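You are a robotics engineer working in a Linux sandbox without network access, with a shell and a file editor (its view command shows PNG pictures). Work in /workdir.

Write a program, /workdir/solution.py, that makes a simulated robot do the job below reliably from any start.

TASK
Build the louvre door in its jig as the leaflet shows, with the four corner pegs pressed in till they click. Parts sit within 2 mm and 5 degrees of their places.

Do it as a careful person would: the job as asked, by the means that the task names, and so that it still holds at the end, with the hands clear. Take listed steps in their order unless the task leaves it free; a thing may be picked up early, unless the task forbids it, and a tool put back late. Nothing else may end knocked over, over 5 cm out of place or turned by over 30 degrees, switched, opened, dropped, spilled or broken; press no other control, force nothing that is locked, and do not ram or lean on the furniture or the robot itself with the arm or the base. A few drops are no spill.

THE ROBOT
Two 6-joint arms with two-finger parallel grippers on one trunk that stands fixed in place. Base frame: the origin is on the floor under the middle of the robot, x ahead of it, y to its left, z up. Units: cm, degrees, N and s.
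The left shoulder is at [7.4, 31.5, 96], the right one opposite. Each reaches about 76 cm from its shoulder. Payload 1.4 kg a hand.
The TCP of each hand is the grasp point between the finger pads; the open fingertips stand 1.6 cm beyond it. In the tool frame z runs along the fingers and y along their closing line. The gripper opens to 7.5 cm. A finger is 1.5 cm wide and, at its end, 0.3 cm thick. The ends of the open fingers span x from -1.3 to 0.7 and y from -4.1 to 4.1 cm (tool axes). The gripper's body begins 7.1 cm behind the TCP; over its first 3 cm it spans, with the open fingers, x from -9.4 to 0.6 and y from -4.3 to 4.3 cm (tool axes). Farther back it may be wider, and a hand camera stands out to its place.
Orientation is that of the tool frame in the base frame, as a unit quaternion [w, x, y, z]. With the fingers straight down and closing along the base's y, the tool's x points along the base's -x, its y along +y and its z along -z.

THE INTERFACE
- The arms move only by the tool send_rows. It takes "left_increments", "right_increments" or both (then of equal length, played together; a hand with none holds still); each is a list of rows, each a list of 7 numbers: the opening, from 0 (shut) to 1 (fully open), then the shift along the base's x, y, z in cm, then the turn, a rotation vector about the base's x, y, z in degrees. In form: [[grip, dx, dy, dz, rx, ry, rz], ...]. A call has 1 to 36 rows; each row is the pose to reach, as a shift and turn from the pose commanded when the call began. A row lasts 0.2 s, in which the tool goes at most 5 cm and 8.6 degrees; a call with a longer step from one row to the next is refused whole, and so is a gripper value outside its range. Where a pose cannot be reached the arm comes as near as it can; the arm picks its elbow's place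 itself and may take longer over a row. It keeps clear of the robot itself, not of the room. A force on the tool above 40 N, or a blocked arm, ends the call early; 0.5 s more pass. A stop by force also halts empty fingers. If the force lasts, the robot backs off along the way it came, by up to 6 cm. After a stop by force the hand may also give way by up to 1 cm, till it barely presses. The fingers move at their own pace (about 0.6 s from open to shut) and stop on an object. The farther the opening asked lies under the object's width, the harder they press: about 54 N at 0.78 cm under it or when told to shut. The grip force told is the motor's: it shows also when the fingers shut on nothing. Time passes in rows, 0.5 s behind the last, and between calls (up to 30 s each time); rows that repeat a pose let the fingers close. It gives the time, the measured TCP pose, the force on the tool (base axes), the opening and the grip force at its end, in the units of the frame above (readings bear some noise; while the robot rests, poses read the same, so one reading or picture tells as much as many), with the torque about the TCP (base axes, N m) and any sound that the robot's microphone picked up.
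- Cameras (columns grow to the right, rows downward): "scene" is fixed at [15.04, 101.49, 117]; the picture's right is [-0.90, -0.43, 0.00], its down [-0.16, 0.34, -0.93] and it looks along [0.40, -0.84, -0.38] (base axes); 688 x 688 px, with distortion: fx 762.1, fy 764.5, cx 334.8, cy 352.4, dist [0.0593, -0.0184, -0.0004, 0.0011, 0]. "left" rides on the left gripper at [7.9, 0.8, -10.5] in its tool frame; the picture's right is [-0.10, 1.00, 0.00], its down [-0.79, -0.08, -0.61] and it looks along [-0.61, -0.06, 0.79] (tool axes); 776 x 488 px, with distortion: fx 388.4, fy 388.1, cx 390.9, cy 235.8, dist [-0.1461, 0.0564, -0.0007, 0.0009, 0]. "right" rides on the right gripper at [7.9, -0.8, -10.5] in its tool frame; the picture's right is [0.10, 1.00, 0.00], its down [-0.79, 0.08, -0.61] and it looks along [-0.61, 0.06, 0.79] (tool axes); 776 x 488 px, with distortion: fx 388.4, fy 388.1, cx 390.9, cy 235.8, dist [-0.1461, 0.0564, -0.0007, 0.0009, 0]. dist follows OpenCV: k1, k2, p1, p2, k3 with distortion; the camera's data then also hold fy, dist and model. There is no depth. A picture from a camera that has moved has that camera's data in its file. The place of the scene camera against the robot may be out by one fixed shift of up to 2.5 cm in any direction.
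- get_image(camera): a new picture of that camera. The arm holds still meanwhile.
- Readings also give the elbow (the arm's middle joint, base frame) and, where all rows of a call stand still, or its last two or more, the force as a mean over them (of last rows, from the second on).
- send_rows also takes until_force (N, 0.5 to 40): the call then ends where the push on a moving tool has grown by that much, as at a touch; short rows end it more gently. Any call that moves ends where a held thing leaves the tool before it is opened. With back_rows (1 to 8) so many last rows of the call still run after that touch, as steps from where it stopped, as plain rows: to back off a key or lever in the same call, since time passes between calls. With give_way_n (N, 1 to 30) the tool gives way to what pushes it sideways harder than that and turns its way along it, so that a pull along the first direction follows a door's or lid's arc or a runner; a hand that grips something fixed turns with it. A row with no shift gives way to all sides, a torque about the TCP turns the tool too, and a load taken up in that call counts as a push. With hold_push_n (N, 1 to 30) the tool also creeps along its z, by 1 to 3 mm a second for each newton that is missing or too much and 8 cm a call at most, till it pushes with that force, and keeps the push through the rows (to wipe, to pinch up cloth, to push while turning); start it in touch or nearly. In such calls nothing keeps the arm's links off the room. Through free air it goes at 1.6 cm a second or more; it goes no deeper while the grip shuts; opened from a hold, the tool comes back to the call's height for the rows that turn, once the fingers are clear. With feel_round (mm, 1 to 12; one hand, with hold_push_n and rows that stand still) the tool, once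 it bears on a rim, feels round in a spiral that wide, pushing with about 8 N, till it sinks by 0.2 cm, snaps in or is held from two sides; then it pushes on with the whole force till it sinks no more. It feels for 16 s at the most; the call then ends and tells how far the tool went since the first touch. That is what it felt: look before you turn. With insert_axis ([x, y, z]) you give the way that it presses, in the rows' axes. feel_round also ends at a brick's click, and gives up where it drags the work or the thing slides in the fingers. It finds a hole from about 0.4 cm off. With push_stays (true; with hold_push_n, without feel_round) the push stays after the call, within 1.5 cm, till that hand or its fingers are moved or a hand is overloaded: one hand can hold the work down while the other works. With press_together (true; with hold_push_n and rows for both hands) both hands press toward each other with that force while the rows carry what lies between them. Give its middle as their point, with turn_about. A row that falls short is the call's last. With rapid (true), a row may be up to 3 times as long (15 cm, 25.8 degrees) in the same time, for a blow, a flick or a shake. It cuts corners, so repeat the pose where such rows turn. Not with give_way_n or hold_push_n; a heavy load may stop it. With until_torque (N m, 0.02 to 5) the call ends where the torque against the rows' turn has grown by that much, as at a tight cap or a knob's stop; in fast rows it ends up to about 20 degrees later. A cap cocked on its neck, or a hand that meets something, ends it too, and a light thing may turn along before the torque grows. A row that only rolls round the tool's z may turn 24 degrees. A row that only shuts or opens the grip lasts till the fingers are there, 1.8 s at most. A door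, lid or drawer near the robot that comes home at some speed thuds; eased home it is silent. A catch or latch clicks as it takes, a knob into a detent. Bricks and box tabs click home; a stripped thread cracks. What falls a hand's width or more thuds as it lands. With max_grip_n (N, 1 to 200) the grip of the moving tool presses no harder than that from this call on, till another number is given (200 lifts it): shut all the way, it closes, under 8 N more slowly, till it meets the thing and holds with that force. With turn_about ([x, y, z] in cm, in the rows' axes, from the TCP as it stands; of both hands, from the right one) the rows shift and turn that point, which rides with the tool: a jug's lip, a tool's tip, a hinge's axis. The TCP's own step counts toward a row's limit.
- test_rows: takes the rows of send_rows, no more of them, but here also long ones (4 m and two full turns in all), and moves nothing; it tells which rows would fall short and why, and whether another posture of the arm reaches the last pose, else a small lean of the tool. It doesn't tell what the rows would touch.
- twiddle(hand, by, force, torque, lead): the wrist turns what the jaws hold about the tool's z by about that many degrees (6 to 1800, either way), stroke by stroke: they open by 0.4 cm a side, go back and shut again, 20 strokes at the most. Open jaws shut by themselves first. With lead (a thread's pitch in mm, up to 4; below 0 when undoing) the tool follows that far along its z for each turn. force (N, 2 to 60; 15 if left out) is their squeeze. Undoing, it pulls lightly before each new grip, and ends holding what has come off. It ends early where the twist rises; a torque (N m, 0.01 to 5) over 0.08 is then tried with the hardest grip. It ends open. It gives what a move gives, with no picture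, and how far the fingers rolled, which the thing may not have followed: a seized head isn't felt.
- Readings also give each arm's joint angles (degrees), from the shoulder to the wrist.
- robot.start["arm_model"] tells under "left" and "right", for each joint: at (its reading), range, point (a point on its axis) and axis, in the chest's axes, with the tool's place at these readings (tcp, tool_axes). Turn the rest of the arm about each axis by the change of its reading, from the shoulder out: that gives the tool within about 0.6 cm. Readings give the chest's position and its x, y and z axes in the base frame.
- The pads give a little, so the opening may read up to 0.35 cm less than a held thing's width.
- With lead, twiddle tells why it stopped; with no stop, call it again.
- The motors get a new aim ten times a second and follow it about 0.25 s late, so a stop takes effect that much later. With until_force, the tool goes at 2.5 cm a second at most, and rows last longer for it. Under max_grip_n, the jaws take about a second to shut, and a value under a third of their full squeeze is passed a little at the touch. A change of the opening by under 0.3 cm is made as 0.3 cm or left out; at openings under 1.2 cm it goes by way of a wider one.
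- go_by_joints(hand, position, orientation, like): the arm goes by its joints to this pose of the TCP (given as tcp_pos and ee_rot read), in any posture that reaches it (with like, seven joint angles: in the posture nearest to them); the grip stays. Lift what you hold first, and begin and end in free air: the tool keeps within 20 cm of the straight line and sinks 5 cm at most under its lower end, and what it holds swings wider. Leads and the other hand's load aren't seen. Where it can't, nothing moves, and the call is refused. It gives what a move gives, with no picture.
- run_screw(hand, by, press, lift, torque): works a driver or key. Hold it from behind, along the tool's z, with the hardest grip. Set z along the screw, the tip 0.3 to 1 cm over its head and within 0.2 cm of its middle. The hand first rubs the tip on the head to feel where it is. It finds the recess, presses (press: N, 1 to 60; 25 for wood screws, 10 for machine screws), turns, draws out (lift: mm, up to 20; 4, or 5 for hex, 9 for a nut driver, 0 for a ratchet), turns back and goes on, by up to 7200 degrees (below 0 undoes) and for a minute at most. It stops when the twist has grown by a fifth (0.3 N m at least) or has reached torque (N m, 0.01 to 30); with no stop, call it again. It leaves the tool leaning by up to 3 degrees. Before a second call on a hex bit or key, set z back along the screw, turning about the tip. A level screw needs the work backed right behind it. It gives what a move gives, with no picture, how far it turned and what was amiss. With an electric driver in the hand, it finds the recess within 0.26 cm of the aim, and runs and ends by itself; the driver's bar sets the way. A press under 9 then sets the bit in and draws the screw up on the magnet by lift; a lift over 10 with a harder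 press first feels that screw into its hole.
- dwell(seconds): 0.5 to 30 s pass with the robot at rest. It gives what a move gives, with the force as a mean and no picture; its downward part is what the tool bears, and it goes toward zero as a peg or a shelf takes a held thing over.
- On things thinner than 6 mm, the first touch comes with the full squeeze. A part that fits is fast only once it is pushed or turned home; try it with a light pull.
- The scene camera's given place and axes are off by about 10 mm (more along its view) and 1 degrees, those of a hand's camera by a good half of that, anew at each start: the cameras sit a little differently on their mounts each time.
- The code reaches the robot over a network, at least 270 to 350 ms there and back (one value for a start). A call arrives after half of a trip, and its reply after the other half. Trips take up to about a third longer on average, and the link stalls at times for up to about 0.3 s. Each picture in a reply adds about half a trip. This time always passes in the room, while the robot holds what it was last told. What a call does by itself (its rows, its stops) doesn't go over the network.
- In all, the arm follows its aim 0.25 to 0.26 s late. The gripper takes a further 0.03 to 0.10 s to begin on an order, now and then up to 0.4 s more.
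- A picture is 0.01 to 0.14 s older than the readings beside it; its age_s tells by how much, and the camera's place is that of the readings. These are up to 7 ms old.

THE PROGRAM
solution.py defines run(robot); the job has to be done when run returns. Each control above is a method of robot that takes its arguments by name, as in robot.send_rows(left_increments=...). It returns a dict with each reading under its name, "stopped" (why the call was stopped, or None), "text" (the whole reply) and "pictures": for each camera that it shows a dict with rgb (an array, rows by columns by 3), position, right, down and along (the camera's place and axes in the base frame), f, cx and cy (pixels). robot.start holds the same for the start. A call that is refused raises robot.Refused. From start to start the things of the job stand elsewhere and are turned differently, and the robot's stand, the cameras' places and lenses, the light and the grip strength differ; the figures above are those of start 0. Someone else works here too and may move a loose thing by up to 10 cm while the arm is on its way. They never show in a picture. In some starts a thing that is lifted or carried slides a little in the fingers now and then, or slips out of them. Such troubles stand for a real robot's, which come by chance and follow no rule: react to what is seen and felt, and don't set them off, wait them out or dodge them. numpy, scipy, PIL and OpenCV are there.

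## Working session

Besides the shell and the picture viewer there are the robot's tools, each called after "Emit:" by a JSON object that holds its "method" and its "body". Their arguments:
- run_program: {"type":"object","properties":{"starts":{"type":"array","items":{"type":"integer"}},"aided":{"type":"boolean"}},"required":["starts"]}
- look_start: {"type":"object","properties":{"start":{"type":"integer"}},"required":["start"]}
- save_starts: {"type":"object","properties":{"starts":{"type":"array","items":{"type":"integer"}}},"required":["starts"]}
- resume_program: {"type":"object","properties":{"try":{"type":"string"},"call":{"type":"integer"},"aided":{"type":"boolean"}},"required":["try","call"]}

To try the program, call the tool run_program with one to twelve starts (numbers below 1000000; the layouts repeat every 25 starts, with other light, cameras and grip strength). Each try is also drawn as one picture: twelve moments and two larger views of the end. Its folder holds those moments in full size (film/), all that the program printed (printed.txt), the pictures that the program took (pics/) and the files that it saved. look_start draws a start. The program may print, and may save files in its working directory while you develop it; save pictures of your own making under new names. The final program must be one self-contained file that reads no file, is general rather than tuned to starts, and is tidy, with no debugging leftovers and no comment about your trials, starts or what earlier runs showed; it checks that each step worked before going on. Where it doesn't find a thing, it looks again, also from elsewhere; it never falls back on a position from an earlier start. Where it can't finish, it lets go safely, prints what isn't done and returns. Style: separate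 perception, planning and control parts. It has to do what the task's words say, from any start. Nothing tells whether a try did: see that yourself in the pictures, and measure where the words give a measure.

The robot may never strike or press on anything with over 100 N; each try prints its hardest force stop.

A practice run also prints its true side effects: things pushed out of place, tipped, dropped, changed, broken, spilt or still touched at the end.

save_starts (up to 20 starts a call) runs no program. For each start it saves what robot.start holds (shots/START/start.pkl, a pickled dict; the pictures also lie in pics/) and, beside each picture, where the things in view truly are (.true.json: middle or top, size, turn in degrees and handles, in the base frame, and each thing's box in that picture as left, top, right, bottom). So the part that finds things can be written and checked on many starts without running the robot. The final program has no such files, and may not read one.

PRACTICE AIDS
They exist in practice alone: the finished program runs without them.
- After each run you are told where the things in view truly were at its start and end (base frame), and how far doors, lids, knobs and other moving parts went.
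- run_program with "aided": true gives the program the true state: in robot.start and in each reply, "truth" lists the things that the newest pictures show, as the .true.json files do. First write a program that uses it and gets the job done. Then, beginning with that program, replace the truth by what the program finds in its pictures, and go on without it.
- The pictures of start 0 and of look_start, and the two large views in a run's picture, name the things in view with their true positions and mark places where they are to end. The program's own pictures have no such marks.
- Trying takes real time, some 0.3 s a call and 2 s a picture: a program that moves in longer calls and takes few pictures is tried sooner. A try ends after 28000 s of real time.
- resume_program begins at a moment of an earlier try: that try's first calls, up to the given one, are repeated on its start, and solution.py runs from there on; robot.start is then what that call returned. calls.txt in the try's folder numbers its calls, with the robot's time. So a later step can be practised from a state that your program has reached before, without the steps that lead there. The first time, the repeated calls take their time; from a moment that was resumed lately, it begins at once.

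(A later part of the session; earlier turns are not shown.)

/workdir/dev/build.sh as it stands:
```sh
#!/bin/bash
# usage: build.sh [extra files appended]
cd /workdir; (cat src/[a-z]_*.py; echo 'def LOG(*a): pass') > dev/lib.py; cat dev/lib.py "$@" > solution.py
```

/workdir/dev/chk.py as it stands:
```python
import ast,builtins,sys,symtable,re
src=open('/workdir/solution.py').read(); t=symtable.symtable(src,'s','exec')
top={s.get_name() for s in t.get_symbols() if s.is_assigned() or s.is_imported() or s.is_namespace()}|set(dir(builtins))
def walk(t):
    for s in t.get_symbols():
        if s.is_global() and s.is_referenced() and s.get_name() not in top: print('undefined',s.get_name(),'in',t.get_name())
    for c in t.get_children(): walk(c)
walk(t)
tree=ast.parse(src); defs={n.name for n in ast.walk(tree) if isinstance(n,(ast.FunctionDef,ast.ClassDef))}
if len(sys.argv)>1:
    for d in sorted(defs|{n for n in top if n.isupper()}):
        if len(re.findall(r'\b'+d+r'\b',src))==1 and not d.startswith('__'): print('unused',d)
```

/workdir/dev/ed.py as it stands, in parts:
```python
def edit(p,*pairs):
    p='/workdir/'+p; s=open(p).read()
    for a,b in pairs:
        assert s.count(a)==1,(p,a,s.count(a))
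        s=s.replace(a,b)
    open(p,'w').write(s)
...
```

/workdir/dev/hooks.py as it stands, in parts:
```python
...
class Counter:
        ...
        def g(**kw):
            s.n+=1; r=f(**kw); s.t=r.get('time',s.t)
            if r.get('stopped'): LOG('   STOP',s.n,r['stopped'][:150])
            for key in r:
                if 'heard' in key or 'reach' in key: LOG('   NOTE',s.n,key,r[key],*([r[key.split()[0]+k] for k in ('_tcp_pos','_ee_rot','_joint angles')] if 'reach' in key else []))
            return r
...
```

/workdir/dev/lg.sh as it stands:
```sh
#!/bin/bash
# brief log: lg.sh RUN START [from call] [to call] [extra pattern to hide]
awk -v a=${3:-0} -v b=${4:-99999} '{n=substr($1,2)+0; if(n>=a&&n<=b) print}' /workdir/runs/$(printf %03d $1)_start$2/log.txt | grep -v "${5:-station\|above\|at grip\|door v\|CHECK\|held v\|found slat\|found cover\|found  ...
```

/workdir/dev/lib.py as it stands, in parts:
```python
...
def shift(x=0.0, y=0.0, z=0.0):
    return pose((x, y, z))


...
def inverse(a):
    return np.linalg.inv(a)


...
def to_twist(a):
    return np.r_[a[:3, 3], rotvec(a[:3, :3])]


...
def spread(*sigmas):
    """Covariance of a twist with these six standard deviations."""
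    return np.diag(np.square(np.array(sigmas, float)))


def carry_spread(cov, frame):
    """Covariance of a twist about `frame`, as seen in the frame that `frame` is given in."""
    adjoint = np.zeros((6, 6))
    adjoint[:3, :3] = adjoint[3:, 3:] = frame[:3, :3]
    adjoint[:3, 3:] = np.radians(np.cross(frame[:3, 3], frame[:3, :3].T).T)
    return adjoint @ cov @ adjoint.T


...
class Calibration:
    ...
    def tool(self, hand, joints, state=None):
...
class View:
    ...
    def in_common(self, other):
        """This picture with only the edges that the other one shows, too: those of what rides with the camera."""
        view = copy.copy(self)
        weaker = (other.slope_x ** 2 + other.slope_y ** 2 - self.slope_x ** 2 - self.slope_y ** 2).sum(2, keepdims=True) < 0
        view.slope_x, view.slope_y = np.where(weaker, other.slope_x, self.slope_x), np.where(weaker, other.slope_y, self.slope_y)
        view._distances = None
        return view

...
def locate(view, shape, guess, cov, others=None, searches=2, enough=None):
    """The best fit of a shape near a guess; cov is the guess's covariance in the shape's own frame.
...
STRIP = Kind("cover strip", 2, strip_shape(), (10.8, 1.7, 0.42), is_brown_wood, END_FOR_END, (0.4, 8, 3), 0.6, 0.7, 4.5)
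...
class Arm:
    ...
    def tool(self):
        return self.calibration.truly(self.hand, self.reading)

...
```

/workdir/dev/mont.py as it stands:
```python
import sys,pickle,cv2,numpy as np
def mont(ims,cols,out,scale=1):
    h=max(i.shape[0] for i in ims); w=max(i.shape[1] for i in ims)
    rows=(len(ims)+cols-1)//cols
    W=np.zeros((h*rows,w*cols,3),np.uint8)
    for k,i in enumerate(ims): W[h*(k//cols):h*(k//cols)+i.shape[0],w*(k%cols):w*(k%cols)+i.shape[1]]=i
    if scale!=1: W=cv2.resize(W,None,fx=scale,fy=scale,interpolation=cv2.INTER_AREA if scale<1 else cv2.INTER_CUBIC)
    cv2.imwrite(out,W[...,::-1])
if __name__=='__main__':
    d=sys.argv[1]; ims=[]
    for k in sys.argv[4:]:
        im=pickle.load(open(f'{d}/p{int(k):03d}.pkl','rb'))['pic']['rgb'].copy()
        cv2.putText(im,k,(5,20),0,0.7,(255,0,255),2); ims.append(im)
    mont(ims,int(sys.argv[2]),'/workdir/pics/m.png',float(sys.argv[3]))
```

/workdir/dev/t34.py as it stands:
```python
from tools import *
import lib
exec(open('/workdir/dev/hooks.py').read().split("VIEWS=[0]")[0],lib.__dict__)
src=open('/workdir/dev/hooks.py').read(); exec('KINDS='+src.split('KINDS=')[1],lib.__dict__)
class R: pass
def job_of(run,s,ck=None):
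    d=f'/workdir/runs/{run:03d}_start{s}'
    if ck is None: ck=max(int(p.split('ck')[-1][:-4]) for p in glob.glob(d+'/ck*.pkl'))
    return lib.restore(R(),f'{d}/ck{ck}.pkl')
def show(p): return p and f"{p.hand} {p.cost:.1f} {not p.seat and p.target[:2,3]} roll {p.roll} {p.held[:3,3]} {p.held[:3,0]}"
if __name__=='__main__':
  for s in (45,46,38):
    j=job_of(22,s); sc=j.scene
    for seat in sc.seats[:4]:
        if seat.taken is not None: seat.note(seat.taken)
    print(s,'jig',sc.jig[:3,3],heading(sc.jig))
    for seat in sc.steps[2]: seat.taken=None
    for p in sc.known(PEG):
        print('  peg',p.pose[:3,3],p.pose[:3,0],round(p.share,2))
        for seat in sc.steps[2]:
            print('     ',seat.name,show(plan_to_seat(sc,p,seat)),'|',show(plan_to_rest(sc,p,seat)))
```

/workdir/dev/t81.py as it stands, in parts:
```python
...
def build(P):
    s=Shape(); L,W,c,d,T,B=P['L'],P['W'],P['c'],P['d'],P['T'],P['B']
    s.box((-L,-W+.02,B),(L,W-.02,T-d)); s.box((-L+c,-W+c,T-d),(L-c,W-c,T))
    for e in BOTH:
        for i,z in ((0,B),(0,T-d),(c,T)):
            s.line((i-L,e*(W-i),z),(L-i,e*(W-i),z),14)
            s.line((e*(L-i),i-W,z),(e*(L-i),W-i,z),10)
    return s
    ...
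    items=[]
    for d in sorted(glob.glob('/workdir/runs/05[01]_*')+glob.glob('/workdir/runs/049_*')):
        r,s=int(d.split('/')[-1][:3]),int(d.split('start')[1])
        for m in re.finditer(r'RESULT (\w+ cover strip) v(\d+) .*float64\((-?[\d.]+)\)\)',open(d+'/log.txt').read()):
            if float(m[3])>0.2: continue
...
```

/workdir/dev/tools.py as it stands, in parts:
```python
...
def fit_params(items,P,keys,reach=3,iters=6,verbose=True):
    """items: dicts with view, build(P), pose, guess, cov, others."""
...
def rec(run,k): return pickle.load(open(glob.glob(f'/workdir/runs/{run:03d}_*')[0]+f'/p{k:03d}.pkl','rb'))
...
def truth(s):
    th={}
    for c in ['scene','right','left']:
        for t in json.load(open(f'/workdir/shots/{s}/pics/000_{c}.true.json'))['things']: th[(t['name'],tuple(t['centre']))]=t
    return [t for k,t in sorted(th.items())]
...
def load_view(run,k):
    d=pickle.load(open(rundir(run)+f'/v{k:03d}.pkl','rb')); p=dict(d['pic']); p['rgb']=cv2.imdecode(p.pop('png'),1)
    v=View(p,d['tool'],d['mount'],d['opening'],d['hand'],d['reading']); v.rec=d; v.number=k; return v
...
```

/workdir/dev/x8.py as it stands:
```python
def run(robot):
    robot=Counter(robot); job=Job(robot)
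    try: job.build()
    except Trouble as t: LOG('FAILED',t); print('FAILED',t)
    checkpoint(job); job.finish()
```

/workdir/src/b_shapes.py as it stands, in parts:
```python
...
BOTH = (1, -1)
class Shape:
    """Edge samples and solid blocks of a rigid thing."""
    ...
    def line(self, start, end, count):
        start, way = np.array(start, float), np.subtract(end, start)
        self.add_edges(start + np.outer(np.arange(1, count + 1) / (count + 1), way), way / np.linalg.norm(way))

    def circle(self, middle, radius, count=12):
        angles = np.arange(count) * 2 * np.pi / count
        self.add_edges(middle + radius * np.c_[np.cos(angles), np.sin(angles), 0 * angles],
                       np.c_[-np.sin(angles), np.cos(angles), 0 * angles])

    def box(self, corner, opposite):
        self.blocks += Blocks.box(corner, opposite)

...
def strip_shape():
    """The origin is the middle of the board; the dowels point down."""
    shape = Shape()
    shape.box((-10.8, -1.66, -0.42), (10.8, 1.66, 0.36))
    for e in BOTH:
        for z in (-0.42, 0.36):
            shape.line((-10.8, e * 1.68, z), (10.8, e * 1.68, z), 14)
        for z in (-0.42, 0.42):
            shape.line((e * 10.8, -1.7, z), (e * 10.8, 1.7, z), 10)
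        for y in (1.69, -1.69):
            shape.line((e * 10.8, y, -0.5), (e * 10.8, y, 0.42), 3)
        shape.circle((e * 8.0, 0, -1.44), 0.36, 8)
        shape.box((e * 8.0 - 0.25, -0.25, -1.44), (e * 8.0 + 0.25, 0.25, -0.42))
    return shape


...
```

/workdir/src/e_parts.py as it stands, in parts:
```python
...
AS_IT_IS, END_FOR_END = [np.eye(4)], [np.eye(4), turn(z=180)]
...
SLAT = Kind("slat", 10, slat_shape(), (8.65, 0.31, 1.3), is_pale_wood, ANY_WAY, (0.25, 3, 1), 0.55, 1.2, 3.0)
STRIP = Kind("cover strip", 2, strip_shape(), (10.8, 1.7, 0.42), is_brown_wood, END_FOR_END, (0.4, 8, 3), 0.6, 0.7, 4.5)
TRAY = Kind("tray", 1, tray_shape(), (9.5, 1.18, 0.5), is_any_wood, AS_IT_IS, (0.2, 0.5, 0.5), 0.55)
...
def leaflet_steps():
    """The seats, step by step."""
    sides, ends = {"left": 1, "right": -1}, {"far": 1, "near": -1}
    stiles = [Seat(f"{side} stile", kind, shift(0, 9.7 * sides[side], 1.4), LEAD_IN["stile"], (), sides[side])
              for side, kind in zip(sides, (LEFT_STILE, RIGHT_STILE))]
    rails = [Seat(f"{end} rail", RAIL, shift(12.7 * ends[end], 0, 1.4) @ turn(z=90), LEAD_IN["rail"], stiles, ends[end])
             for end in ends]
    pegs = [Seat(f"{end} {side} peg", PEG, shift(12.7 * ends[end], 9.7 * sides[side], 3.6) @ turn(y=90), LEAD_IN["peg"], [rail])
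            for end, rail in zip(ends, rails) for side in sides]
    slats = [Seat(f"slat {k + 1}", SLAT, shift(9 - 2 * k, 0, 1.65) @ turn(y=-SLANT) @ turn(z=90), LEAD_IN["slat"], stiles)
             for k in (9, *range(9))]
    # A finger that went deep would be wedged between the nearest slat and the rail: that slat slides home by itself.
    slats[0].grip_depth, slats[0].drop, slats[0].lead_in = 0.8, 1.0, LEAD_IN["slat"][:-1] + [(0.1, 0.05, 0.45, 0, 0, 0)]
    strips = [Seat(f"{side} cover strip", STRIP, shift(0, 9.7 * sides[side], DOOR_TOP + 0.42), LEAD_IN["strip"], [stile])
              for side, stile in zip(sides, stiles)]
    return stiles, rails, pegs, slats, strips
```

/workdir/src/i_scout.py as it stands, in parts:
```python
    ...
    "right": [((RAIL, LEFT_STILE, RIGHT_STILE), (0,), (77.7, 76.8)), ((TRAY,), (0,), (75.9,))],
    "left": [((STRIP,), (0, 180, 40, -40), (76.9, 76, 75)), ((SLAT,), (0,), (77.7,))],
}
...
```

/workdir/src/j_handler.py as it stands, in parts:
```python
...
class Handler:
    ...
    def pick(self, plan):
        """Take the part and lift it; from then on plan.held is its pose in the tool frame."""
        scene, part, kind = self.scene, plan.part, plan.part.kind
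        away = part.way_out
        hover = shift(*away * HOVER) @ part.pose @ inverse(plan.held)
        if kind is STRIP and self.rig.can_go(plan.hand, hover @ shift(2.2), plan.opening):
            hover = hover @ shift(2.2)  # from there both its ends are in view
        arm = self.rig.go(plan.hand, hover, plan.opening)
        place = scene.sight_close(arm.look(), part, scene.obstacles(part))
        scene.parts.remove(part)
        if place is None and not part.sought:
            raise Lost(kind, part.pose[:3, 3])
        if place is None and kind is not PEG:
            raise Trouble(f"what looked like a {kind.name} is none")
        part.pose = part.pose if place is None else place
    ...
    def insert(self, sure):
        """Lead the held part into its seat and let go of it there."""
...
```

View /tmp/a.png

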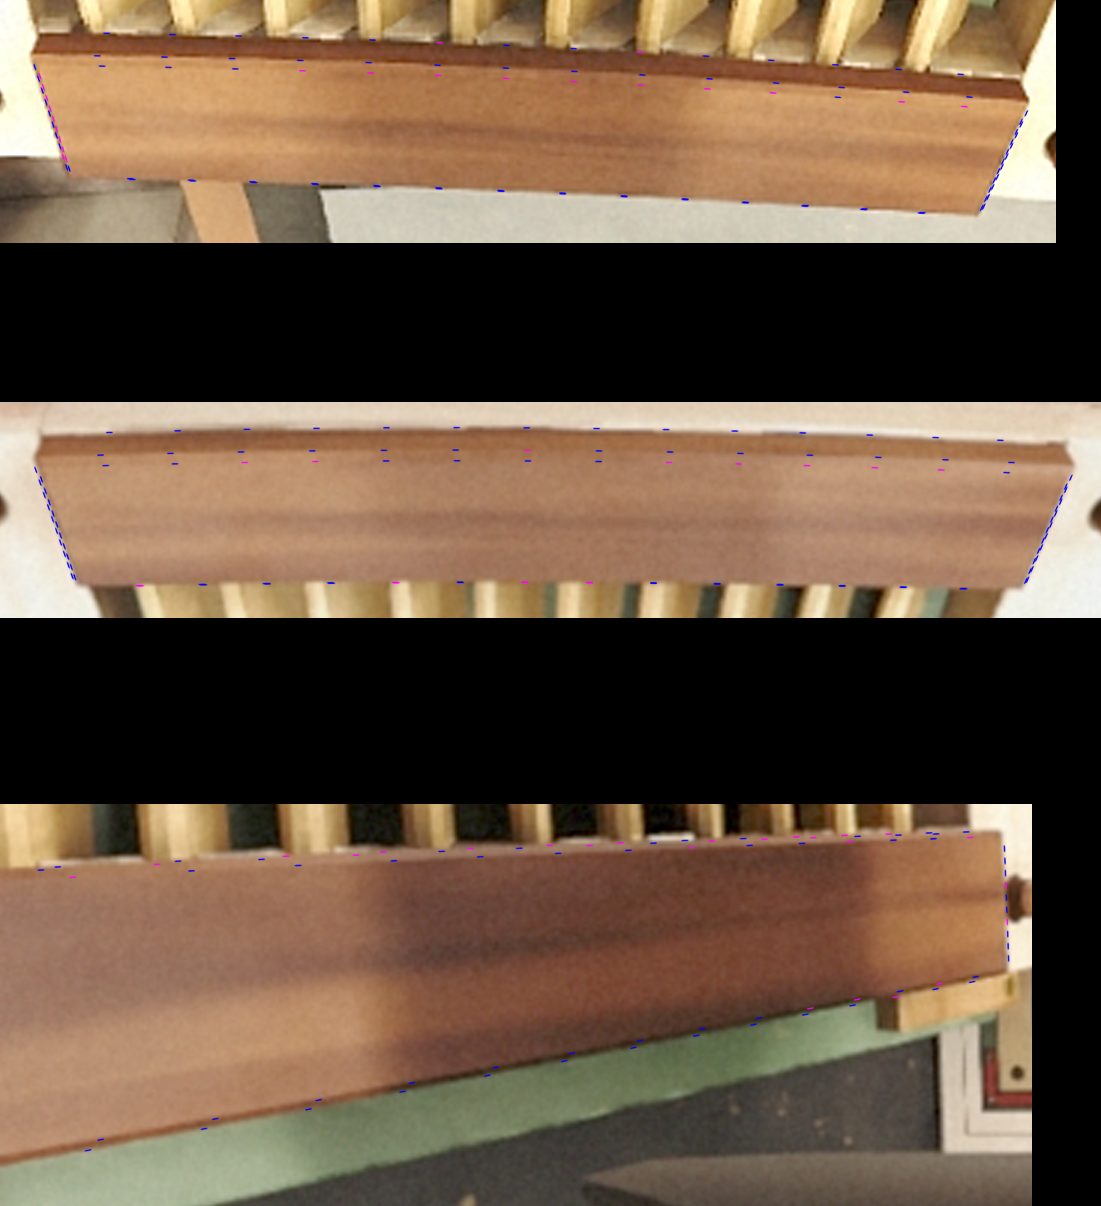

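```bash
cd /workdir/dev; python - <<'E'
from tools import *
for s in (0,1,2,3,4,5,6,7):
    try: print(s,[(t['centre'],t['size'],t['foot_top_z'],t['yaw']) for t in truth(s) if 'strip' in t['name'] or 'tray' in t['name'] and t['centre'][1]>15])
    except Exception as e: print(e)
E
cat > t82.py <<'E'
from t81 import *
items=[]
for d in sorted(glob.glob('/workdir/runs/05[01]_*')+glob.glob('/workdir/runs/049_*')):
    r,s=int(d.split('/')[-1][:3]),int(d.split('start')[1]); log=open(d+'/log.txt').read()
    if '== left cover strip' not in log: continue
    log=log[log.index('== left cover strip'):]
    for m in list(re.finditer(r'held v(\d+) n=\d+ s=[\d.]+ \[([^\]]*)\]',log))[:4]:
        v=load_view((r,s),int(m[1]))
        if v.rec['load'] is None: continue
        v=v.in_common(load_view((r,s),int(m[1])-1))
        T=v.tool@v.rec['load']@shift(-0.3*np.sign(-v.rec['load'][0,0]),0,0)
        cov=carry_spread(spread(.3,.02,.2,.1,.6,.2),inverse(v.rec['load'])@shift(z=1))
        P=dict(L=10.85,W=1.7,c=.15,d=.15,T=.58,B=-.42)
        f=locate(v,build(P),T,cov); g=locate(v,STRIP.shape,T,cov)
        print(r,s,m[1],f.count,round(f.share,2),to_twist(inverse(v.tool@v.rec['load'])@f.pose),'old',g.count,round(g.share,2),to_twist(inverse(v.tool@v.rec['load'])@g.pose),v.rec['load'][0,0].round(1))
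        items.append(dict(view=v,build=build,pose=f.pose,guess=T,cov=cov))
fit_params(items,P,['c','W'],reach=4)
fit_params(items,P,['c','W'],reach=2)
E
python t82.py
```

```text
0 [([50.2, 60.4, 76.0], [3.4, 21.6, 1.9], [75.1, 77.0], -88.0), ([50.4, 54.6, 76.0], [3.4, 21.6, 1.9], [75.1, 77.0], -88.0)]
1 [([41.0, 53.3, 76.0], [3.4, 21.6, 1.9], [75.1, 77.0], -92.0), ([48.2, 61.1, 75.7], [3.4, 21.6, 1.9], [73.3, 78.0], 99.0)]
2 [([44.8, 59.7, 76.0], [3.4, 21.6, 1.9], [75.1, 77.0], -85.0), ([45.4, 54.0, 76.0], [3.4, 21.6, 1.9], [75.1, 77.0], -85.0)]
3 [([45.6, 60.1, 76.0], [3.4, 21.6, 1.9], [75.1, 77.0], -87.0), ([45.8, 54.3, 76.0], [3.4, 21.6, 1.9], [75.1, 77.0], -87.0)]
4 [([46.5, 44.8, 76.0], [3.4, 21.6, 1.9], [75.1, 77.0], -93.0), ([46.8, 50.6, 76.0], [3.4, 21.6, 1.9], [75.1, 77.0], -93.0)]
5 [([45.1, 41.4, 76.0], [3.4, 21.6, 1.9], [75.1, 77.0], -89.0), ([45.2, 35.6, 76.0], [3.4, 21.6, 1.9], [75.1, 77.0], -89.0)]
6 [([35.7, 47.9, 76.0], [3.4, 21.6, 1.9], [75.1, 77.0], -84.0), ([36.4, 42.1, 76.0], [3.4, 21.6, 1.9], [75.1, 77.0], -84.0)]
7 [([47.7, 56.2, 76.0], [3.4, 21.6, 1.9], [75.1, 77.0], 86.0), ([48.4, 51.0, 76.0], [3.4, 21.6, 1.9], [75.1, 77.0], -92.0)]
49 217 201 38 0.78 [ 0.29  0.04  0.15 -0.02  0.06 -0.38] old 26 0.79 [ 0.17  0.01  0.08 -0.   -0.32 -0.01] 1.0
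49 217 206 38 0.57 [-0.22  0.02  0.23 -0.01 -0.41 -0.13] old 32 0.71 [-0.42  0.02  0.06 -0.   -0.38 -0.09] 1.0
49 217 212 55 0.83 [ 0.04  0.02 -0.12 -0.01 -0.44  0.21] old 32 0.74 [ 0.11  0.02  0.03 -0.01 -0.08  0.18] -1.0
49 222 182 67 0.92 [-0.07  0.04 -0.03 -0.04 -0.13  0.56] old 41 0.85 [-0.1   0.01 -0.07 -0.01 -0.21  0.11] -1.0
49 222 187 61 0.81 [-0.19  0.03 -0.09 -0.03 -0.46  0.43] old 42 0.88 [-0.26  0.02 -0.02 -0.02 -0.15  0.29] -1.0
49 224 199 48 0.89 [-0.53 -0.    0.28  0.01 -0.13 -0.05] old 34 0.87 [-0.4   0.01  0.09  0.01  0.46 -0.1 ] -1.0
49 224 205 49 0.75 [-0.18  0.01 -0.3  -0.03  0.18  0.34] old 33 0.62 [-0.1   0.02 -0.15 -0.03  0.38  0.35] -1.0
49 224 210 47 0.73 [-0.11  0.    0.18 -0.02  0.    0.26] old 31 0.74 [-0.15  0.    0.14 -0.01  0.09  0.11] -1.0
49 224 213 47 0.73 [ 0.02  0.01  0.12 -0.01  0.13  0.17] old 34 0.81 [-0.01  0.    0.09  0.   -0.06 -0.03] -1.0
49 231 193 61 0.87 [-0.17 -0.    0.19 -0.01  0.16  0.08] old 40 0.93 [-0.16  0.03 -0.06 -0.01  0.28  0.14] -1.0
49 231 198 55 0.79 [-0.08 -0.    0.25 -0.   -0.19 -0.06] old 34 0.74 [ 0.14  0.01 -0.03 -0.   -0.18  0.01] -1.0
49 233 188 36 0.88 [-0.28 -0.05  0.23  0.04  0.06 -0.61] old 20 0.91 [-0.29 -0.03  0.06  0.01 -0.08 -0.12] -1.0
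49 233 191 35 0.78 [-0.34 -0.    0.   -0.   -0.37  0.12] old 19 0.86 [-0.29  0.03  0.01 -0.03  0.44  0.3 ] -1.0
49 233 196 56 0.88 [-0.43  0.    0.07 -0.   -0.64  0.  ] old 37 0.86 [-0.32  0.02  0.2  -0.02 -0.5   0.07] -0.9
49 233 206 23 0.79 [ 0.32 -0.    0.05 -0.   -0.18  0.01] old 6 0.46 [ 0.35 -0.    0.22 -0.   -0.1   0.01] 1.0
50 100 224 48 0.84 [-0.41  0.    0.14 -0.01 -0.31  0.14] old 33 0.87 [-0.32 -0.    0.19  0.    0.39 -0.01] -1.0
50 100 229 51 0.85 [-0.5  -0.01  0.28  0.   -0.33 -0.02] old 31 0.91 [-0.56 -0.01  0.39  0.01 -0.56 -0.07] -1.0
50 100 237 32 0.74 [-0.46  0.   -0.16 -0.02  0.3   0.27] old 23 0.77 [-0.37 -0.    0.03 -0.01  0.29  0.15] -1.0
51 143 183 50 0.86 [ 0.38  0.03  0.31 -0.03  0.11 -0.42] old 37 0.76 [ 0.19  0.03 -0.   -0.01  0.11 -0.18] 1.0
51 143 186 53 0.79 [ 0.09 -0.01 -0.13  0.01  0.14  0.16] old 40 0.85 [ 0.01 -0.02  0.05  0.01 -0.    0.14] 1.0
51 143 189 57 0.86 [ 0.08 -0.01 -0.14  0.01  0.22  0.18] old 42 0.89 [ 0.01 -0.02  0.05  0.    0.03  0.1 ] 1.0
51 143 193 40 0.73 [ 0.49 -0.    0.18 -0.    0.15  0.01] old 28 0.72 [ 0.32 -0.03 -0.02 -0.    0.02  0.04] 1.0
51 150 251 52 0.87 [-0.23  0.01 -0.25 -0.   -0.31  0.06] old 36 0.9 [-0.3   0.01 -0.11  0.   -0.34  0.01] -1.0
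51 150 254 49 0.83 [ 0.11  0.   -0.11 -0.    0.09  0.1 ] old 35 0.83 [ 0.03  0.01 -0.   -0.01  0.22  0.14] -1.0
51 150 257 57 0.95 [ 0.08 -0.   -0.13  0.   -0.2  -0.01] old 40 1.0 [-0.   -0.    0.03  0.01 -0.27 -0.07] -1.0
51 150 261 49 0.83 [-0.15  0.01 -0.33  0.   -0.59 -0.02] old 34 0.83 [-0.24  0.01 -0.19  0.01 -0.53 -0.08] -1.0
51 163 194 28 0.8 [-0.54  0.    0.37 -0.01  0.19  0.09] old 18 0.9 [-0.37  0.03  0.15 -0.01  0.07  0.14] -1.0
51 163 197 38 0.93 [-0.27 -0.03  0.15  0.01  0.22 -0.06] old 23 1.0 [-0.3  -0.    0.02  0.01  0.18 -0.04] -1.0
51 163 200 39 0.97 [-0.28 -0.01  0.11  0.    0.24  0.03] old 20 0.91 [-0.28  0.    0.19  0.01 -0.42 -0.07] -1.0
51 163 204 33 0.89 [-0.45 -0.01  0.24  0.    0.27 -0.05] old 17 0.74 [-0.28  0.02  0.01 -0.   -0.01  0.07] -1.0
51 175 225 60 0.8 [ 0.44 -0.03  0.08  0.05 -0.53 -0.42] old 40 0.77 [ 0.42 -0.02 -0.06  0.02 -0.1  -0.11] -1.0
51 175 228 59 0.81 [ 0.1   0.01 -0.11 -0.03  0.18  0.19] old 43 0.83 [-0.    0.02  0.03 -0.03  0.06  0.25] -1.0
51 175 231 68 0.94 [ 0.09  0.01 -0.14 -0.02  0.31  0.13] old 46 0.96 [-0.01  0.02  0.05 -0.02  0.02  0.15] -1.0
51 175 241 52 0.85 [ 0.06  0.02  0.02 -0.02 -0.12  0.3 ] old 37 0.9 [-0.01  0.01  0.05 -0.02  0.16  0.24] -1.0
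51 201 178 41 0.82 [ 0.42  0.02  0.25 -0.04  0.14 -0.34] old 28 0.8 [0.21 0.   0.09 0.01 0.33 0.07] 1.0
51 201 184 34 0.56 [-0.41 -0.01  0.    0.07  0.29 -0.12] old 31 0.62 [-0.22 -0.02 -0.04  0.09 -0.46 -0.18] -0.8
51 201 188 48 0.72 [ 0.1   0.01  0.12 -0.03 -0.4  -0.01] old 40 0.77 [ 0.24  0.    0.24  0.   -0.16  0.04] 0.9
{'c': 0.148, 'W': 1.703} share 0.81
{'c': 0.149, 'W': 1.702} share 0.79
```

```bash
cd /workdir; cp -r src /workdir/dev/src_055; python - <<'E'
import sys; sys.path.insert(0,'dev')
from ed import edit
edit('src/b_shapes.py',('''    """The origin is the middle of the board; the dowels point down."""
    shape = Shape()
    shape.box((-10.8, -1.66, -0.42), (10.8, 1.66, 0.36))
    for e in BOTH:
        for z in (-0.42, 0.36):
            shape.line((-10.8, e * 1.68, z), (10.8, e * 1.68, z), 14)
        for z in (-0.42, 0.42):
            shape.line((e * 10.8, -1.7, z), (e * 10.8, 1.7, z), 10)
        for y in (1.69, -1.69):
            shape.line((e * 10.8, y, -0.5), (e * 10.8, y, 0.42), 3)
        shape.circle((e * 8.0, 0, -1.44), 0.36, 8)
        shape.box((e * 8.0 - 0.25, -0.25, -1.44), (e * 8.0 + 0.25, 0.25, -0.42))
''','''    """The origin is the middle of the board; its upper edges are chamfered, and the dowels point down."""
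    shape = Shape()
    shape.box((-10.8, -1.68, -0.5), (10.8, 1.68, 0.35))
    shape.box((-10.65, -1.55, 0.3), (10.65, 1.55, 0.5))
    for e in BOTH:
        for x, y, z, count in ((10.8, 1.7, -0.5, 14), (10.8, 1.7, 0.35, 14), (10.65, 1.55, 0.5, 7)):
            shape.line((-x, e * y, z), (x, e * y, z), count)
            shape.line((e * x, -y, z), (e * x, y, z), 9)
        for y in (1.7, -1.7):
            shape.line((e * 10.8, y, -0.5), (e * 10.8, y, 0.35), 2)
        shape.circle((e * 8.0, 0, -1.4), 0.36, 8)
        shape.box((e * 8.0 - 0.25, -0.25, -1.4), (e * 8.0 + 0.25, 0.25, -0.5))
'''))
edit('src/e_parts.py',('(10.8, 1.7, 0.42), is_brown_wood, END_FOR_END, (0.4, 8, 3), 0.6, 0.7, 4.5)','(10.8, 1.7, 0.5), is_brown_wood, END_FOR_END, (0.4, 8, 3), 0.58, 0.68, 4.2)'),('DOOR_TOP + 0.42','DOOR_TOP + 0.5'))
edit('src/i_scout.py',('(76.9, 76, 75)','(77, 76, 75)'))
edit('src/j_handler.py',('hover @ shift(2.2), plan.opening','hover @ shift(2.4), plan.opening'),('hover = hover @ shift(2.2)','hover = hover @ shift(2.4)'))
E
grep -n "0\.42\|1\.44" src/*.py
sed -i 's/except Trouble as t: LOG(.TROUBLE.,t)/except Trouble as t:\n            LOG("TROUBLE",t)\n            if "not found" in str(t): raise/' dev/xs.py; tail -12 dev/xs.py
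echo "CK,COUNT='/workdir/runs/051_start163/ck842.pkl',4" > /tmp/c.py; dev/build.sh dev/hooks.py /tmp/c.py dev/xs.py
```

```text
src/e_parts.py:138:              (0.55, -0.4, 0.42, -0.6, 0, 0), (0.1, 0.75, 0.4, -0.6, 0, 1.2), (0.05, 0.7, -0.6, 0, 0, 1.2),
            if scene.load is None: job.fetch(seat)
            job.handler.insert(False)
        except Lost as lost:
            LOG('LOST',lost); job.scout.search(lost.kind,lost.near)
        except Trouble as t:
            LOG("TROUBLE",t)
            if "not found" in str(t): raise
    job.handler.release=release; LOG=plain
def run(robot):
    robot=Counter(robot); job=restore(robot,CK); refresh(job); scene=job.scene
    for seat in scene.steps[-1]: trials(job,seat,COUNT)
    job.finish()
```

Emit:
{"method": "resume_program", "body": {"try": "051_start163", "call": 842, "aided": true}}

```text
start 163: the program ran to its end; ended at 2079 s after 333 calls; force stops 0; side effects: none; picture: runs/056_start163/film.png
truly, at the start (base frame, cm): louvre jig middle [52.5, 4.0, 75.8], turned -90.0 degrees; left slotted stile middle [52.5, -15.5, 76.3], turned -90.0 degrees; lapped rail middle [52.5, -28.5, 76.3], turned 0.0 degrees; cover strip middle [53.3, 49.9, 76.0], turned -89.0 degrees; right slotted stile middle [52.5, -21.9, 76.3], turned -90.0 degrees; lapped rail middle [52.5, -34.9, 76.3], turned 0.0 degrees; cover strip middle [53.4, 44.1, 76.0], turned -89.0 degrees; louvre slat middle [39.6, 32.0, 76.4], turned -89.0 degrees; louvre slat middle [42.7, 32.0, 76.4], turned -89.0 degrees; louvre slat middle [45.8, 32.1, 76.4], turned -89.0 degrees; louvre slat middle [48.9, 32.1, 76.4], turned -89.0 degrees; louvre slat middle [52.0, 32.2, 76.4], turned -89.0 degrees; louvre slat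 middle [55.1, 32.2, 76.4], turned -89.0 degrees; louvre slat middle [58.2, 32.3, 76.4], turned -89.0 degrees; louvre slat middle [61.3, 32.3, 76.4], turned -89.0 degrees; louvre slat middle [64.4, 32.4, 76.4], turned -89.0 degrees
truly, at the end (base frame, cm): louvre jig middle [43.6, 3.3, 75.7], turned -93.0 degrees; left slotted stile middle [44.1, 13.0, 77.9], turned -93.0 degrees; lapped rail middle [56.3, 2.7, 78.0], turned 87.0 degrees; cover strip middle [52.3, 49.7, 76.0], turned -90.0 degrees; right slotted stile middle [43.1, -6.4, 77.9], turned -93.0 degrees; lapped rail middle [30.9, 3.9, 77.8], turned 87.0 degrees; cover strip middle [52.5, 44.7, 76.0], turned -89.0 degrees; louvre slat middle [34.6, 3.7, 78.0], turned 87.0 degrees; louvre slat middle [52.6, 2.8, 78.1], turned 87.0 degrees; louvre slat middle [50.6, 2.9, 78.1], turned 87.0 degrees; louvre slat middle [48.6, 3.0, 78.1], turned 87.0 degrees; louvre slat middle [46.6, 3.1, 78.1], turned 87.0 degrees; louvre slat middle [44.6, 3.2, 78.1], turned 87.0 degrees; louvre slat middle [42.6, 3.3, 78.1], turned -93.0 degrees; louvre slat middle [40.6, 3.5, 78.0], turned -93.0 degrees; louvre slat middle [38.6, 3.5, 78.0], turned 87.0 degrees
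```

```bash
cd /workdir; dev/lg.sh 56 163 0 9999 "either\|haul\|in seat\|station\|door v\|strained\|found\|at grip" | cut -c1-150
```

```text
[842] == left cover strip left cost 0.6 to seat [52.76 44.01 76.52] roll 0 held [-4.2 0. 1.84] [-1. 0. 0.09]
[844] part v0 80 0.83 [-0.86 -0.39 0.42 0.5 -0.02 -0.47]
[852] held v2 n=32 s=0.80 [ 0.01 -0.02 0.07 0.03 0.17 -0.34] 
[856] above [ -0.01 -0.04 1.79 -17.98 -0.05 -0.05] TRUE [-0.19 -0.21 1.8 ] yaw 0 tilt 17 foot 0.1
[867] DEPTH left cover strip 0.12 0.24
[873] held v5 n=41 s=1.00 [ 0. 0.01 -0.01 0.04 0.32 0.13] 
[880] laid v6 (57, 0.84, ([-0.12, -0.05, 0.09, 0.15, 0.01, 0.13]))
[880] TROUBLE GOOD
[880] == left cover strip left cost 0.6 to seat [51.79 43.55 76.95] roll 0 held [-4.2 0. 1.84] [-1. -0. 0.09]
[882] part v7 75 0.88 [0.07 0.18 0.02 0.08 0.13 0.07]
[891] held v9 n=25 s=0.83 [ 0.08 -0.03 0.06 0. 0.11 -0.44] 
[895] above [ 0.01 0.07 1.91 -17.96 0.32 0.17] TRUE [-0.19 -0.21 1.9 ] yaw 0 tilt 17 foot 0.3
[906] DEPTH left cover strip 0.03 0.15
[912] held v12 n=31 s=1.00 [ 0. 0.02 0.02 -0. 0.17 0.24] 
[920] laid v13 (57, 0.85, ([-0.08, -0.06, 0.05, 0.17, -0.13, 0.12]))
[920] TROUBLE GOOD
[920] == left cover strip left cost 0.6 to seat [51.78 43.65 76.97] roll 0 held [-4.2 0. 1.84] [-1. -0. 0.09]
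[922] part v14 76 0.89 [0.09 0.2 0. 0.08 0.13 0.09]
[932] held v16 n=28 s=0.82 [ 0.05 -0.04 0.01 0.01 -0.04 -0.52] 
[937] above [ -0.04 0.01 1.82 -18.09 0.11 -0.06] TRUE [-0.18 -0.31 1.8 ] yaw 0 tilt 17 foot 0.1
[948] DEPTH left cover strip 0.06 0.23
[954] held v19 n=33 s=1.00 [ 0. 0.02 -0.03 0.02 0.16 0.23] 
[963] laid v20 (59, 0.87, ([-0.21, 0.1 , 0.07, 0.22, -0.02, -0.05]))
[963] TROUBLE GOOD
[963] == left cover strip left cost 0.6 to seat [51.68 43.92 76.98] roll 0 held [-4.2 0. 1.84] [-1. 0. 0.09]
[965] part v21 87 0.88 [ 0.1 -0.04 0.03 0.07 0.02 -0.08]
[975] held v23 n=28 s=0.85 [ 0.01 -0. -0.01 0.01 -0. 0.02] 
[980] above [ -0.03 0. 1.88 -18.13 -0.07 -0.18] TRUE [-0.18 -0.31 1.8 ] yaw 0 tilt 18 foot 0.1
[991] DEPTH left cover strip 0.11 0.24
[997] held v26 n=33 s=1.00 [ 0.01 0.01 -0.02 0.03 0.2 0.04] 
[1005] laid v27 (57, 0.85, ([-0.2 , 0.13, 0.03, 0.18, -0.07, 0.29]))
[1005] TROUBLE GOOD
[1005] == right cover strip left cost 1.0 to seat [51.61 43.99 77.01] roll 0 held [-4.2 0. 1.84] [-1. 0. 0.09]
[1007] part v28 87 0.88 [ 0.14 0.05 -0.03 0.05 0.09 -0.03]
[1018] held v30 n=38 s=0.93 [ 0.01 -0.06 -0.05 0.02 0.11 -0.88] 
[1024] above [ 0.07 -0.06 1.9 -18.22 -0.02 -0.07] TRUE [ 0.11 -0.09 1.7 ] yaw 0 tilt 18 foot 0.1
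[1035] DEPTH right cover strip 0.12 0.24
[1041] held v33 n=40 s=0.98 [ 0. 0.03 -0.01 0.01 -0.02 0.39] 
[1049] laid v34 (58, 0.87, ([ 0.11, -0. , 0.07, 0.12, -0.2 , -0.43]))
[1049] TROUBLE GOOD
[1049] == right cover strip left cost 0.9 to seat [51.84 44.03 76.98] roll 0 held [-4.2 -0. 1.84] [-1. 0. 0.09]
[1051] part v35 73 0.86 [ 0.19 0.1 -0.01 -0.01 0.07 0.06]
[1064] held v37 n=37 s=0.93 [-0. -0.02 -0.01 0.01 0.01 -0.27] 
[1069] above [ 0.09 0.08 1.9 -17.96 0.01 0.11] TRUE [ 0.01 -0.1 1.8 ] yaw 0 tilt 18 foot 0.1
[1080] DEPTH right cover strip 0.04 0.18
[1086] held v40 n=39 s=1.00 [-0. 0.01 0.02 0.01 -0.08 0.14] 
[1093] laid v41 (59, 0.87, ([-0.09, -0.09, 0.08, 0.14, -0.07, -0.06]))
[1093] TROUBLE GOOD
[1093] == right cover strip left cost 0.9 to seat [51.95 44.02 76.99] roll 0 held [-4.2 0. 1.84] [-1. -0. 0.09]
[1095] part v42 84 0.85 [0.15 0.16 0.03 0.01 0.05 0.11]
[1104] held v44 n=31 s=0.91 [-0.09 -0.04 -0.05 0.02 0.11 -0.65] 
[1106] above [ -0.02 0.13 1.75 -17.79 0.18 -0.07] TRUE [-0.09 -0.11 1.7 ] yaw 0 tilt 18 foot -0.1
[1117] DEPTH right cover strip 0.15 0.34
[1123] held v47 n=34 s=1.00 [ 0.01 0.01 -0.05 0.01 0.02 0.23] 
[1131] laid v48 (58, 0.87, ([-0.19, 0.02, 0.03, 0.09, -0.05, 0.27]))
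[1131] TROUBLE GOOD
[1131] == right cover strip left cost 0.9 to seat [51.94 44.18 77.02] roll 0 held [-4.2 -0. 1.84] [-1. -0. 0.09]
[1133] part v49 74 0.87 [ 0.1 0.06 -0.03 -0.03 0.06 -0.01]
[1142] held v51 n=41 s=0.93 [ 0.09 -0.05 0.01 0. 0.04 -0.88] 
[1148] above [ 0.05 0.08 2.02 -17.89 -0.09 0.05] TRUE [0. 0. 1.9] yaw 0 tilt 18 foot 0.2
[1159] DEPTH right cover strip 0.2 0.21
[1165] held v54 n=45 s=1.00 [ 0.01 0.03 -0.04 0. 0.02 0.43] 
[1174] laid v55 (58, 0.85, ([-0.02, 0.06, 0.09, 0.18, -0.07, 0.09]))
[1174] TROUBLE GOOD
```

```bash
cd /workdir; dev/build.sh dev/hooks.py dev/x8.py; python dev/chk.py; df -h /workdir | tail -1; free -g | head -2
```

```text
/dev/vda        252G  9.5G   72G  12% /
               total        used        free      shared  buff/cache   available
Mem:               3           0           3           0           0           3
```

Emit:
{"method": "run_program", "body": {"starts": [226,250,232,243,242]}}

```text
start 226: the program ran to its end; ended at 1637 s after 841 calls; force stops 0; side effects: none; picture: runs/057_start226/film.png
truly, at the start (base frame, cm): louvre jig middle [42.5, 14.0, 75.8], turned -90.0 degrees; left slotted stile middle [41.6, -4.7, 76.3], turned -87.0 degrees; lapped rail middle [39.5, -17.2, 76.3], turned -175.0 degrees; cover strip middle [48.2, 61.1, 75.7], turned 99.0 degrees; right slotted stile middle [41.9, -11.1, 76.3], turned -87.0 degrees; lapped rail middle [42.7, -24.0, 76.3], turned 3.0 degrees; cover strip middle [41.0, 53.3, 76.0], turned -92.0 degrees; louvre slat middle [26.7, 41.9, 76.4], turned -92.0 degrees; louvre slat middle [29.8, 41.8, 76.4], turned -92.0 degrees; louvre slat middle [32.9, 41.7, 76.4], turned -92.0 degrees; louvre slat middle [36.0, 41.6,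 76.4], turned -92.0 degrees; louvre slat middle [39.1, 41.5, 76.4], turned -92.0 degrees; louvre slat middle [42.1, 41.4, 76.4], turned -92.0 degrees; louvre slat middle [45.2, 41.2, 76.4], turned -92.0 degrees; louvre slat middle [48.3, 41.1, 76.4], turned -92.0 degrees; louvre slat middle [51.4, 41.0, 76.4], turned -92.0 degrees
truly, at the end (base frame, cm): louvre jig middle [42.5, 14.0, 75.8], turned -90.0 degrees; left slotted stile middle [42.5, 23.7, 78.0], turned -90.0 degrees; lapped rail middle [55.2, 14.0, 78.0], turned 90.0 degrees; cover strip middle [42.5, 4.3, 79.4], turned -90.0 degrees; right slotted stile middle [42.5, 4.3, 78.0], turned -90.0 degrees; lapped rail middle [29.8, 14.0, 78.0], turned 90.0 degrees; cover strip middle [42.5, 23.7, 79.4], turned -90.0 degrees; louvre slat middle [33.5, 14.0, 78.2], turned 90.0 degrees; louvre slat middle [51.5, 14.0, 78.2], turned 90.0 degrees; louvre slat middle [49.5, 14.0, 78.2], turned 90.0 degrees; louvre slat middle [47.5, 14.0, 78.2], turned 90.0 degrees; louvre slat middle [45.5, 14.0, 78.2], turned 90.0 degrees; louvre slat middle [43.5, 14.0, 78.2], turned 90.0 degrees; louvre slat middle [41.5, 14.0, 78.2], turned 90.0 degrees; louvre slat middle [39.5, 14.0, 78.2], turned 90.0 degrees; louvre slat middle [37.5, 14.0, 78.2], turned 90.0 degrees

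start 250: the program ran to its end; ended at 2198 s after 1114 calls; force stops 0; side effects: none; picture: runs/057_start250/film.png
truly, at the start (base frame, cm): louvre jig middle [48.6, 13.2, 75.8], turned 93.0 degrees; left slotted stile middle [52.5, -5.5, 76.3], turned -90.0 degrees; lapped rail middle [52.5, -18.5, 76.3], turned 0.0 degrees; cover strip middle [50.2, 60.4, 76.0], turned -88.0 degrees; right slotted stile middle [52.5, -11.9, 76.3], turned -90.0 degrees; lapped rail middle [52.5, -24.9, 76.3], turned 0.0 degrees; cover strip middle [50.4, 54.6, 76.0], turned -88.0 degrees; louvre slat middle [36.8, 42.2, 76.4], turned -88.0 degrees; louvre slat middle [39.9, 42.3, 76.4], turned -88.0 degrees; louvre slat middle [43.0, 42.5, 76.4], turned -88.0 degrees; louvre slat middle [46.1, 42.6, 76.4], turned -88.0 degrees; louvre slat middle [49.2, 42.7, 76.4], turned -88.0 degrees; louvre slat middle [52.3, 42.8, 76.4], turned -88.0 degrees; louvre slat middle [55.4, 42.9, 76.4], turned -88.0 degrees; louvre slat middle [58.5, 43.0, 76.4], turned -88.0 degrees; louvre slat middle [61.6, 43.1, 76.4], turned -88.0 degrees
truly, at the end (base frame, cm): louvre jig middle [43.2, 12.4, 75.7], turned -96.0 degrees; left slotted stile middle [44.2, 22.0, 77.9], turned -96.0 degrees; lapped rail middle [30.5, 13.7, 77.8], turned 84.0 degrees; cover strip middle [42.2, 2.7, 79.3], turned -96.0 degrees; right slotted stile middle [42.2, 2.7, 77.9], turned -96.0 degrees; lapped rail middle [55.8, 11.1, 78.0], turned -96.0 degrees; cover strip middle [44.2, 22.0, 79.4], turned -96.0 degrees; louvre slat middle [34.2, 13.3, 78.0], turned 84.0 degrees; louvre slat middle [52.1, 11.5, 78.1], turned 84.0 degrees; louvre slat middle [50.1, 11.7, 78.1],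 turned 84.0 degrees; louvre slat middle [48.2, 11.8, 78.1], turned 84.0 degrees; louvre slat middle [46.2, 12.1, 78.1], turned 84.0 degrees; louvre slat middle [44.2, 12.2, 78.1], turned 84.0 degrees; louvre slat middle [42.2, 12.5, 78.1], turned -96.0 degrees; louvre slat middle [40.2, 12.7, 78.0], turned -96.0 degrees; louvre slat middle [38.2, 12.9, 78.0], turned -96.0 degrees

start 232: the program ran to its end; ended at 1923 s after 983 calls; force stops 0; side effects: none; picture: runs/057_start232/film.png
truly, at the start (base frame, cm): louvre jig middle [47.5, 14.0, 75.8], turned -90.0 degrees; left slotted stile middle [46.6, -5.2, 76.3], turned -89.0 degrees; lapped rail middle [57.9, -17.6, 76.3], turned -1.0 degrees; cover strip middle [47.7, 56.2, 76.0], turned 86.0 degrees; right slotted stile middle [46.7, -11.6, 76.3], turned -89.0 degrees; lapped rail middle [46.8, -24.6, 76.3], turned 1.0 degrees; cover strip middle [48.4, 51.0, 76.0], turned -92.0 degrees; louvre slat middle [34.0, 39.6, 76.4], turned -92.0 degrees; louvre slat middle [37.1, 39.5, 76.4], turned -92.0 degrees; louvre slat middle [40.2, 39.4, 76.4], turned -92.0 degrees; louvre slat middle [43.3, 39.3, 76.4], turned -92.0 degrees; louvre slat middle [46.4, 39.2, 76.4], turned -92.0 degrees; louvre slat middle [49.5, 39.1, 76.4], turned -92.0 degrees; louvre slat middle [52.6, 39.0, 76.4], turned -92.0 degrees; louvre slat middle [55.7, 38.9, 76.4], turned -92.0 degrees; louvre slat middle [58.8, 38.8, 76.4], turned -92.0 degrees
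truly, at the end (base frame, cm): louvre jig middle [41.0, 15.4, 75.8], turned -89.0 degrees; left slotted stile middle [40.8, 25.1, 78.0], turned -89.0 degrees; lapped rail middle [28.3, 15.1, 78.0], turned 91.0 degrees; cover strip middle [41.3, 5.7, 79.4], turned 91.0 degrees; right slotted stile middle [41.3, 5.7, 78.0], turned -89.0 degrees; lapped rail middle [53.7, 15.7, 78.0], turned -89.0 degrees; cover strip middle [40.8, 25.1, 79.4], turned -89.0 degrees; louvre slat middle [32.0, 15.2, 78.2], turned 91.0 degrees; louvre slat middle [50.0, 15.6, 78.2], turned 91.0 degrees; louvre slat middle [48.0, 15.6, 78.2], turned 91.0 degrees; louvre slat middle [46.0, 15.5, 78.2], turned 91.0 degrees; louvre slat middle [44.0, 15.5, 78.2], turned 91.0 degrees; louvre slat middle [42.0, 15.4, 78.2], turned 91.0 degrees; louvre slat middle [40.0, 15.5, 78.2], turned 91.0 degrees; louvre slat middle [38.0, 15.4, 78.2], turned -89.0 degrees; louvre slat middle [36.0, 15.4, 78.2], turned -89.0 degrees

start 243: the program ran to its end; ended at 1980 s after 998 calls; force stops 0; side effects: none; picture: runs/057_start243/film.png
truly, at the start (base frame, cm): louvre jig middle [52.5, -1.0, 75.8], turned -90.0 degrees; left slotted stile middle [52.5, -21.5, 76.3], turned -89.0 degrees; lapped rail middle [52.8, -34.5, 76.3], turned 1.0 degrees; cover strip middle [52.5, 42.8, 76.0], turned -95.0 degrees; right slotted stile middle [52.6, -27.9, 76.3], turned -89.0 degrees; lapped rail middle [52.9, -40.9, 76.3], turned 1.0 degrees; cover strip middle [52.0, 37.0, 76.0], turned -95.0 degrees; louvre slat middle [37.0, 26.4, 76.4], turned -95.0 degrees; louvre slat middle [40.1, 26.1, 76.4], turned -95.0 degrees; louvre slat middle [43.2, 25.8, 76.4], turned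 -95.0 degrees; louvre slat middle [46.3, 25.6, 76.4], turned -95.0 degrees; louvre slat middle [49.4, 25.3, 76.4], turned -95.0 degrees; louvre slat middle [52.5, 25.0, 76.4], turned -95.0 degrees; louvre slat middle [55.5, 24.8, 76.4], turned -95.0 degrees; louvre slat middle [58.6, 24.5, 76.4], turned -95.0 degrees; louvre slat middle [61.7, 24.2, 76.4], turned -95.0 degrees
truly, at the end (base frame, cm): louvre jig middle [43.9, -0.9, 75.7], turned -92.0 degrees; left slotted stile middle [44.3, 8.9, 77.9], turned -92.0 degrees; lapped rail middle [56.6, -1.4, 78.0], turned 88.0 degrees; cover strip middle [44.3, 8.8, 79.3], turned -92.0 degrees; right slotted stile middle [43.5, -10.5, 77.9], turned -92.0 degrees; lapped rail middle [31.2, -0.3, 77.8], turned 88.0 degrees; cover strip middle [43.4, -10.5, 79.3], turned -93.0 degrees; louvre slat middle [34.9, -0.4, 78.0], turned -92.0 degrees; louvre slat middle [52.8, -1.2, 78.1], turned -92.0 degrees; louvre slat middle [50.9, -1.1, 78.1], turned -92.0 degrees; louvre slat middle [48.9, -1.0, 78.1], turned -92.0 degrees; louvre slat middle [46.9, -0.9, 78.1], turned -92.0 degrees; louvre slat middle [44.9, -0.9, 78.1], turned -92.0 degrees; louvre slat middle [42.9, -0.8, 78.1], turned -92.0 degrees; louvre slat middle [40.9, -0.7, 78.0], turned -92.0 degrees; louvre slat middle [38.9, -0.6, 78.0], turned 88.0 degrees

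start 242: the program ran to its end; ended at 1780 s after 879 calls; force stops 0; side effects: none; picture: runs/057_start242/film.png
truly, at the start (base frame, cm): louvre jig middle [32.5, 14.0, 75.8], turned -90.0 degrees; left slotted stile middle [32.4, -6.2, 76.3], turned -88.0 degrees; lapped rail middle [32.8, -19.1, 76.3], turned 2.0 degrees; cover strip middle [32.3, 59.9, 76.0], turned -95.0 degrees; right slotted stile middle [32.6, -12.5, 76.3], turned -88.0 degrees; lapped rail middle [33.0, -25.5, 76.3], turned 2.0 degrees; cover strip middle [31.8, 54.2, 76.0], turned -95.0 degrees; louvre slat middle [16.8, 43.5, 76.4], turned -95.0 degrees; louvre slat middle [19.9, 43.3, 76.4], turned -95.0 degrees; louvre slat middle [23.0, 43.0, 76.4], turned -95.0 degrees; louvre slat middle [26.1, 42.7, 76.4], turned -95.0 degrees; louvre slat middle [29.2, 42.4, 76.4], turned -95.0 degrees; louvre slat middle [32.3, 42.2, 76.4], turned -95.0 degrees; louvre slat middle [35.4, 41.9, 76.4], turned -95.0 degrees; louvre slat middle [38.4, 41.6, 76.4], turned -95.0 degrees; louvre slat middle [41.5, 41.3, 76.4], turned -95.0 degrees
truly, at the end (base frame, cm): louvre jig middle [42.1, 13.9, 75.8], turned -93.0 degrees; left slotted stile middle [42.6, 23.7, 78.0], turned -93.0 degrees; lapped rail middle [29.4, 14.7, 78.0], turned -93.0 degrees; cover strip middle [41.5, 4.3, 79.4], turned -93.0 degrees; right slotted stile middle [41.5, 4.3, 78.0], turned -93.0 degrees; lapped rail middle [54.8, 13.2, 78.0], turned -93.0 degrees; cover strip middle [42.7, 23.7, 79.4], turned -93.0 degrees; louvre slat middle [35.1, 14.4, 78.2], turned 87.0 degrees; louvre slat middle [37.1, 14.3, 78.2], turned 87.0 degrees; louvre slat middle [39.1, 14.1, 78.2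], turned 87.0 degrees; louvre slat middle [33.1, 14.5, 78.2], turned 87.0 degrees; louvre slat middle [51.1, 13.4, 78.2], turned 87.0 degrees; louvre slat middle [49.1, 13.5, 78.2], turned 87.0 degrees; louvre slat middle [47.1, 13.6, 78.2], turned 87.0 degrees; louvre slat middle [45.1, 13.7, 78.2], turned 87.0 degrees; louvre slat middle [43.1, 13.9, 78.2], turned 87.0 degrees
```

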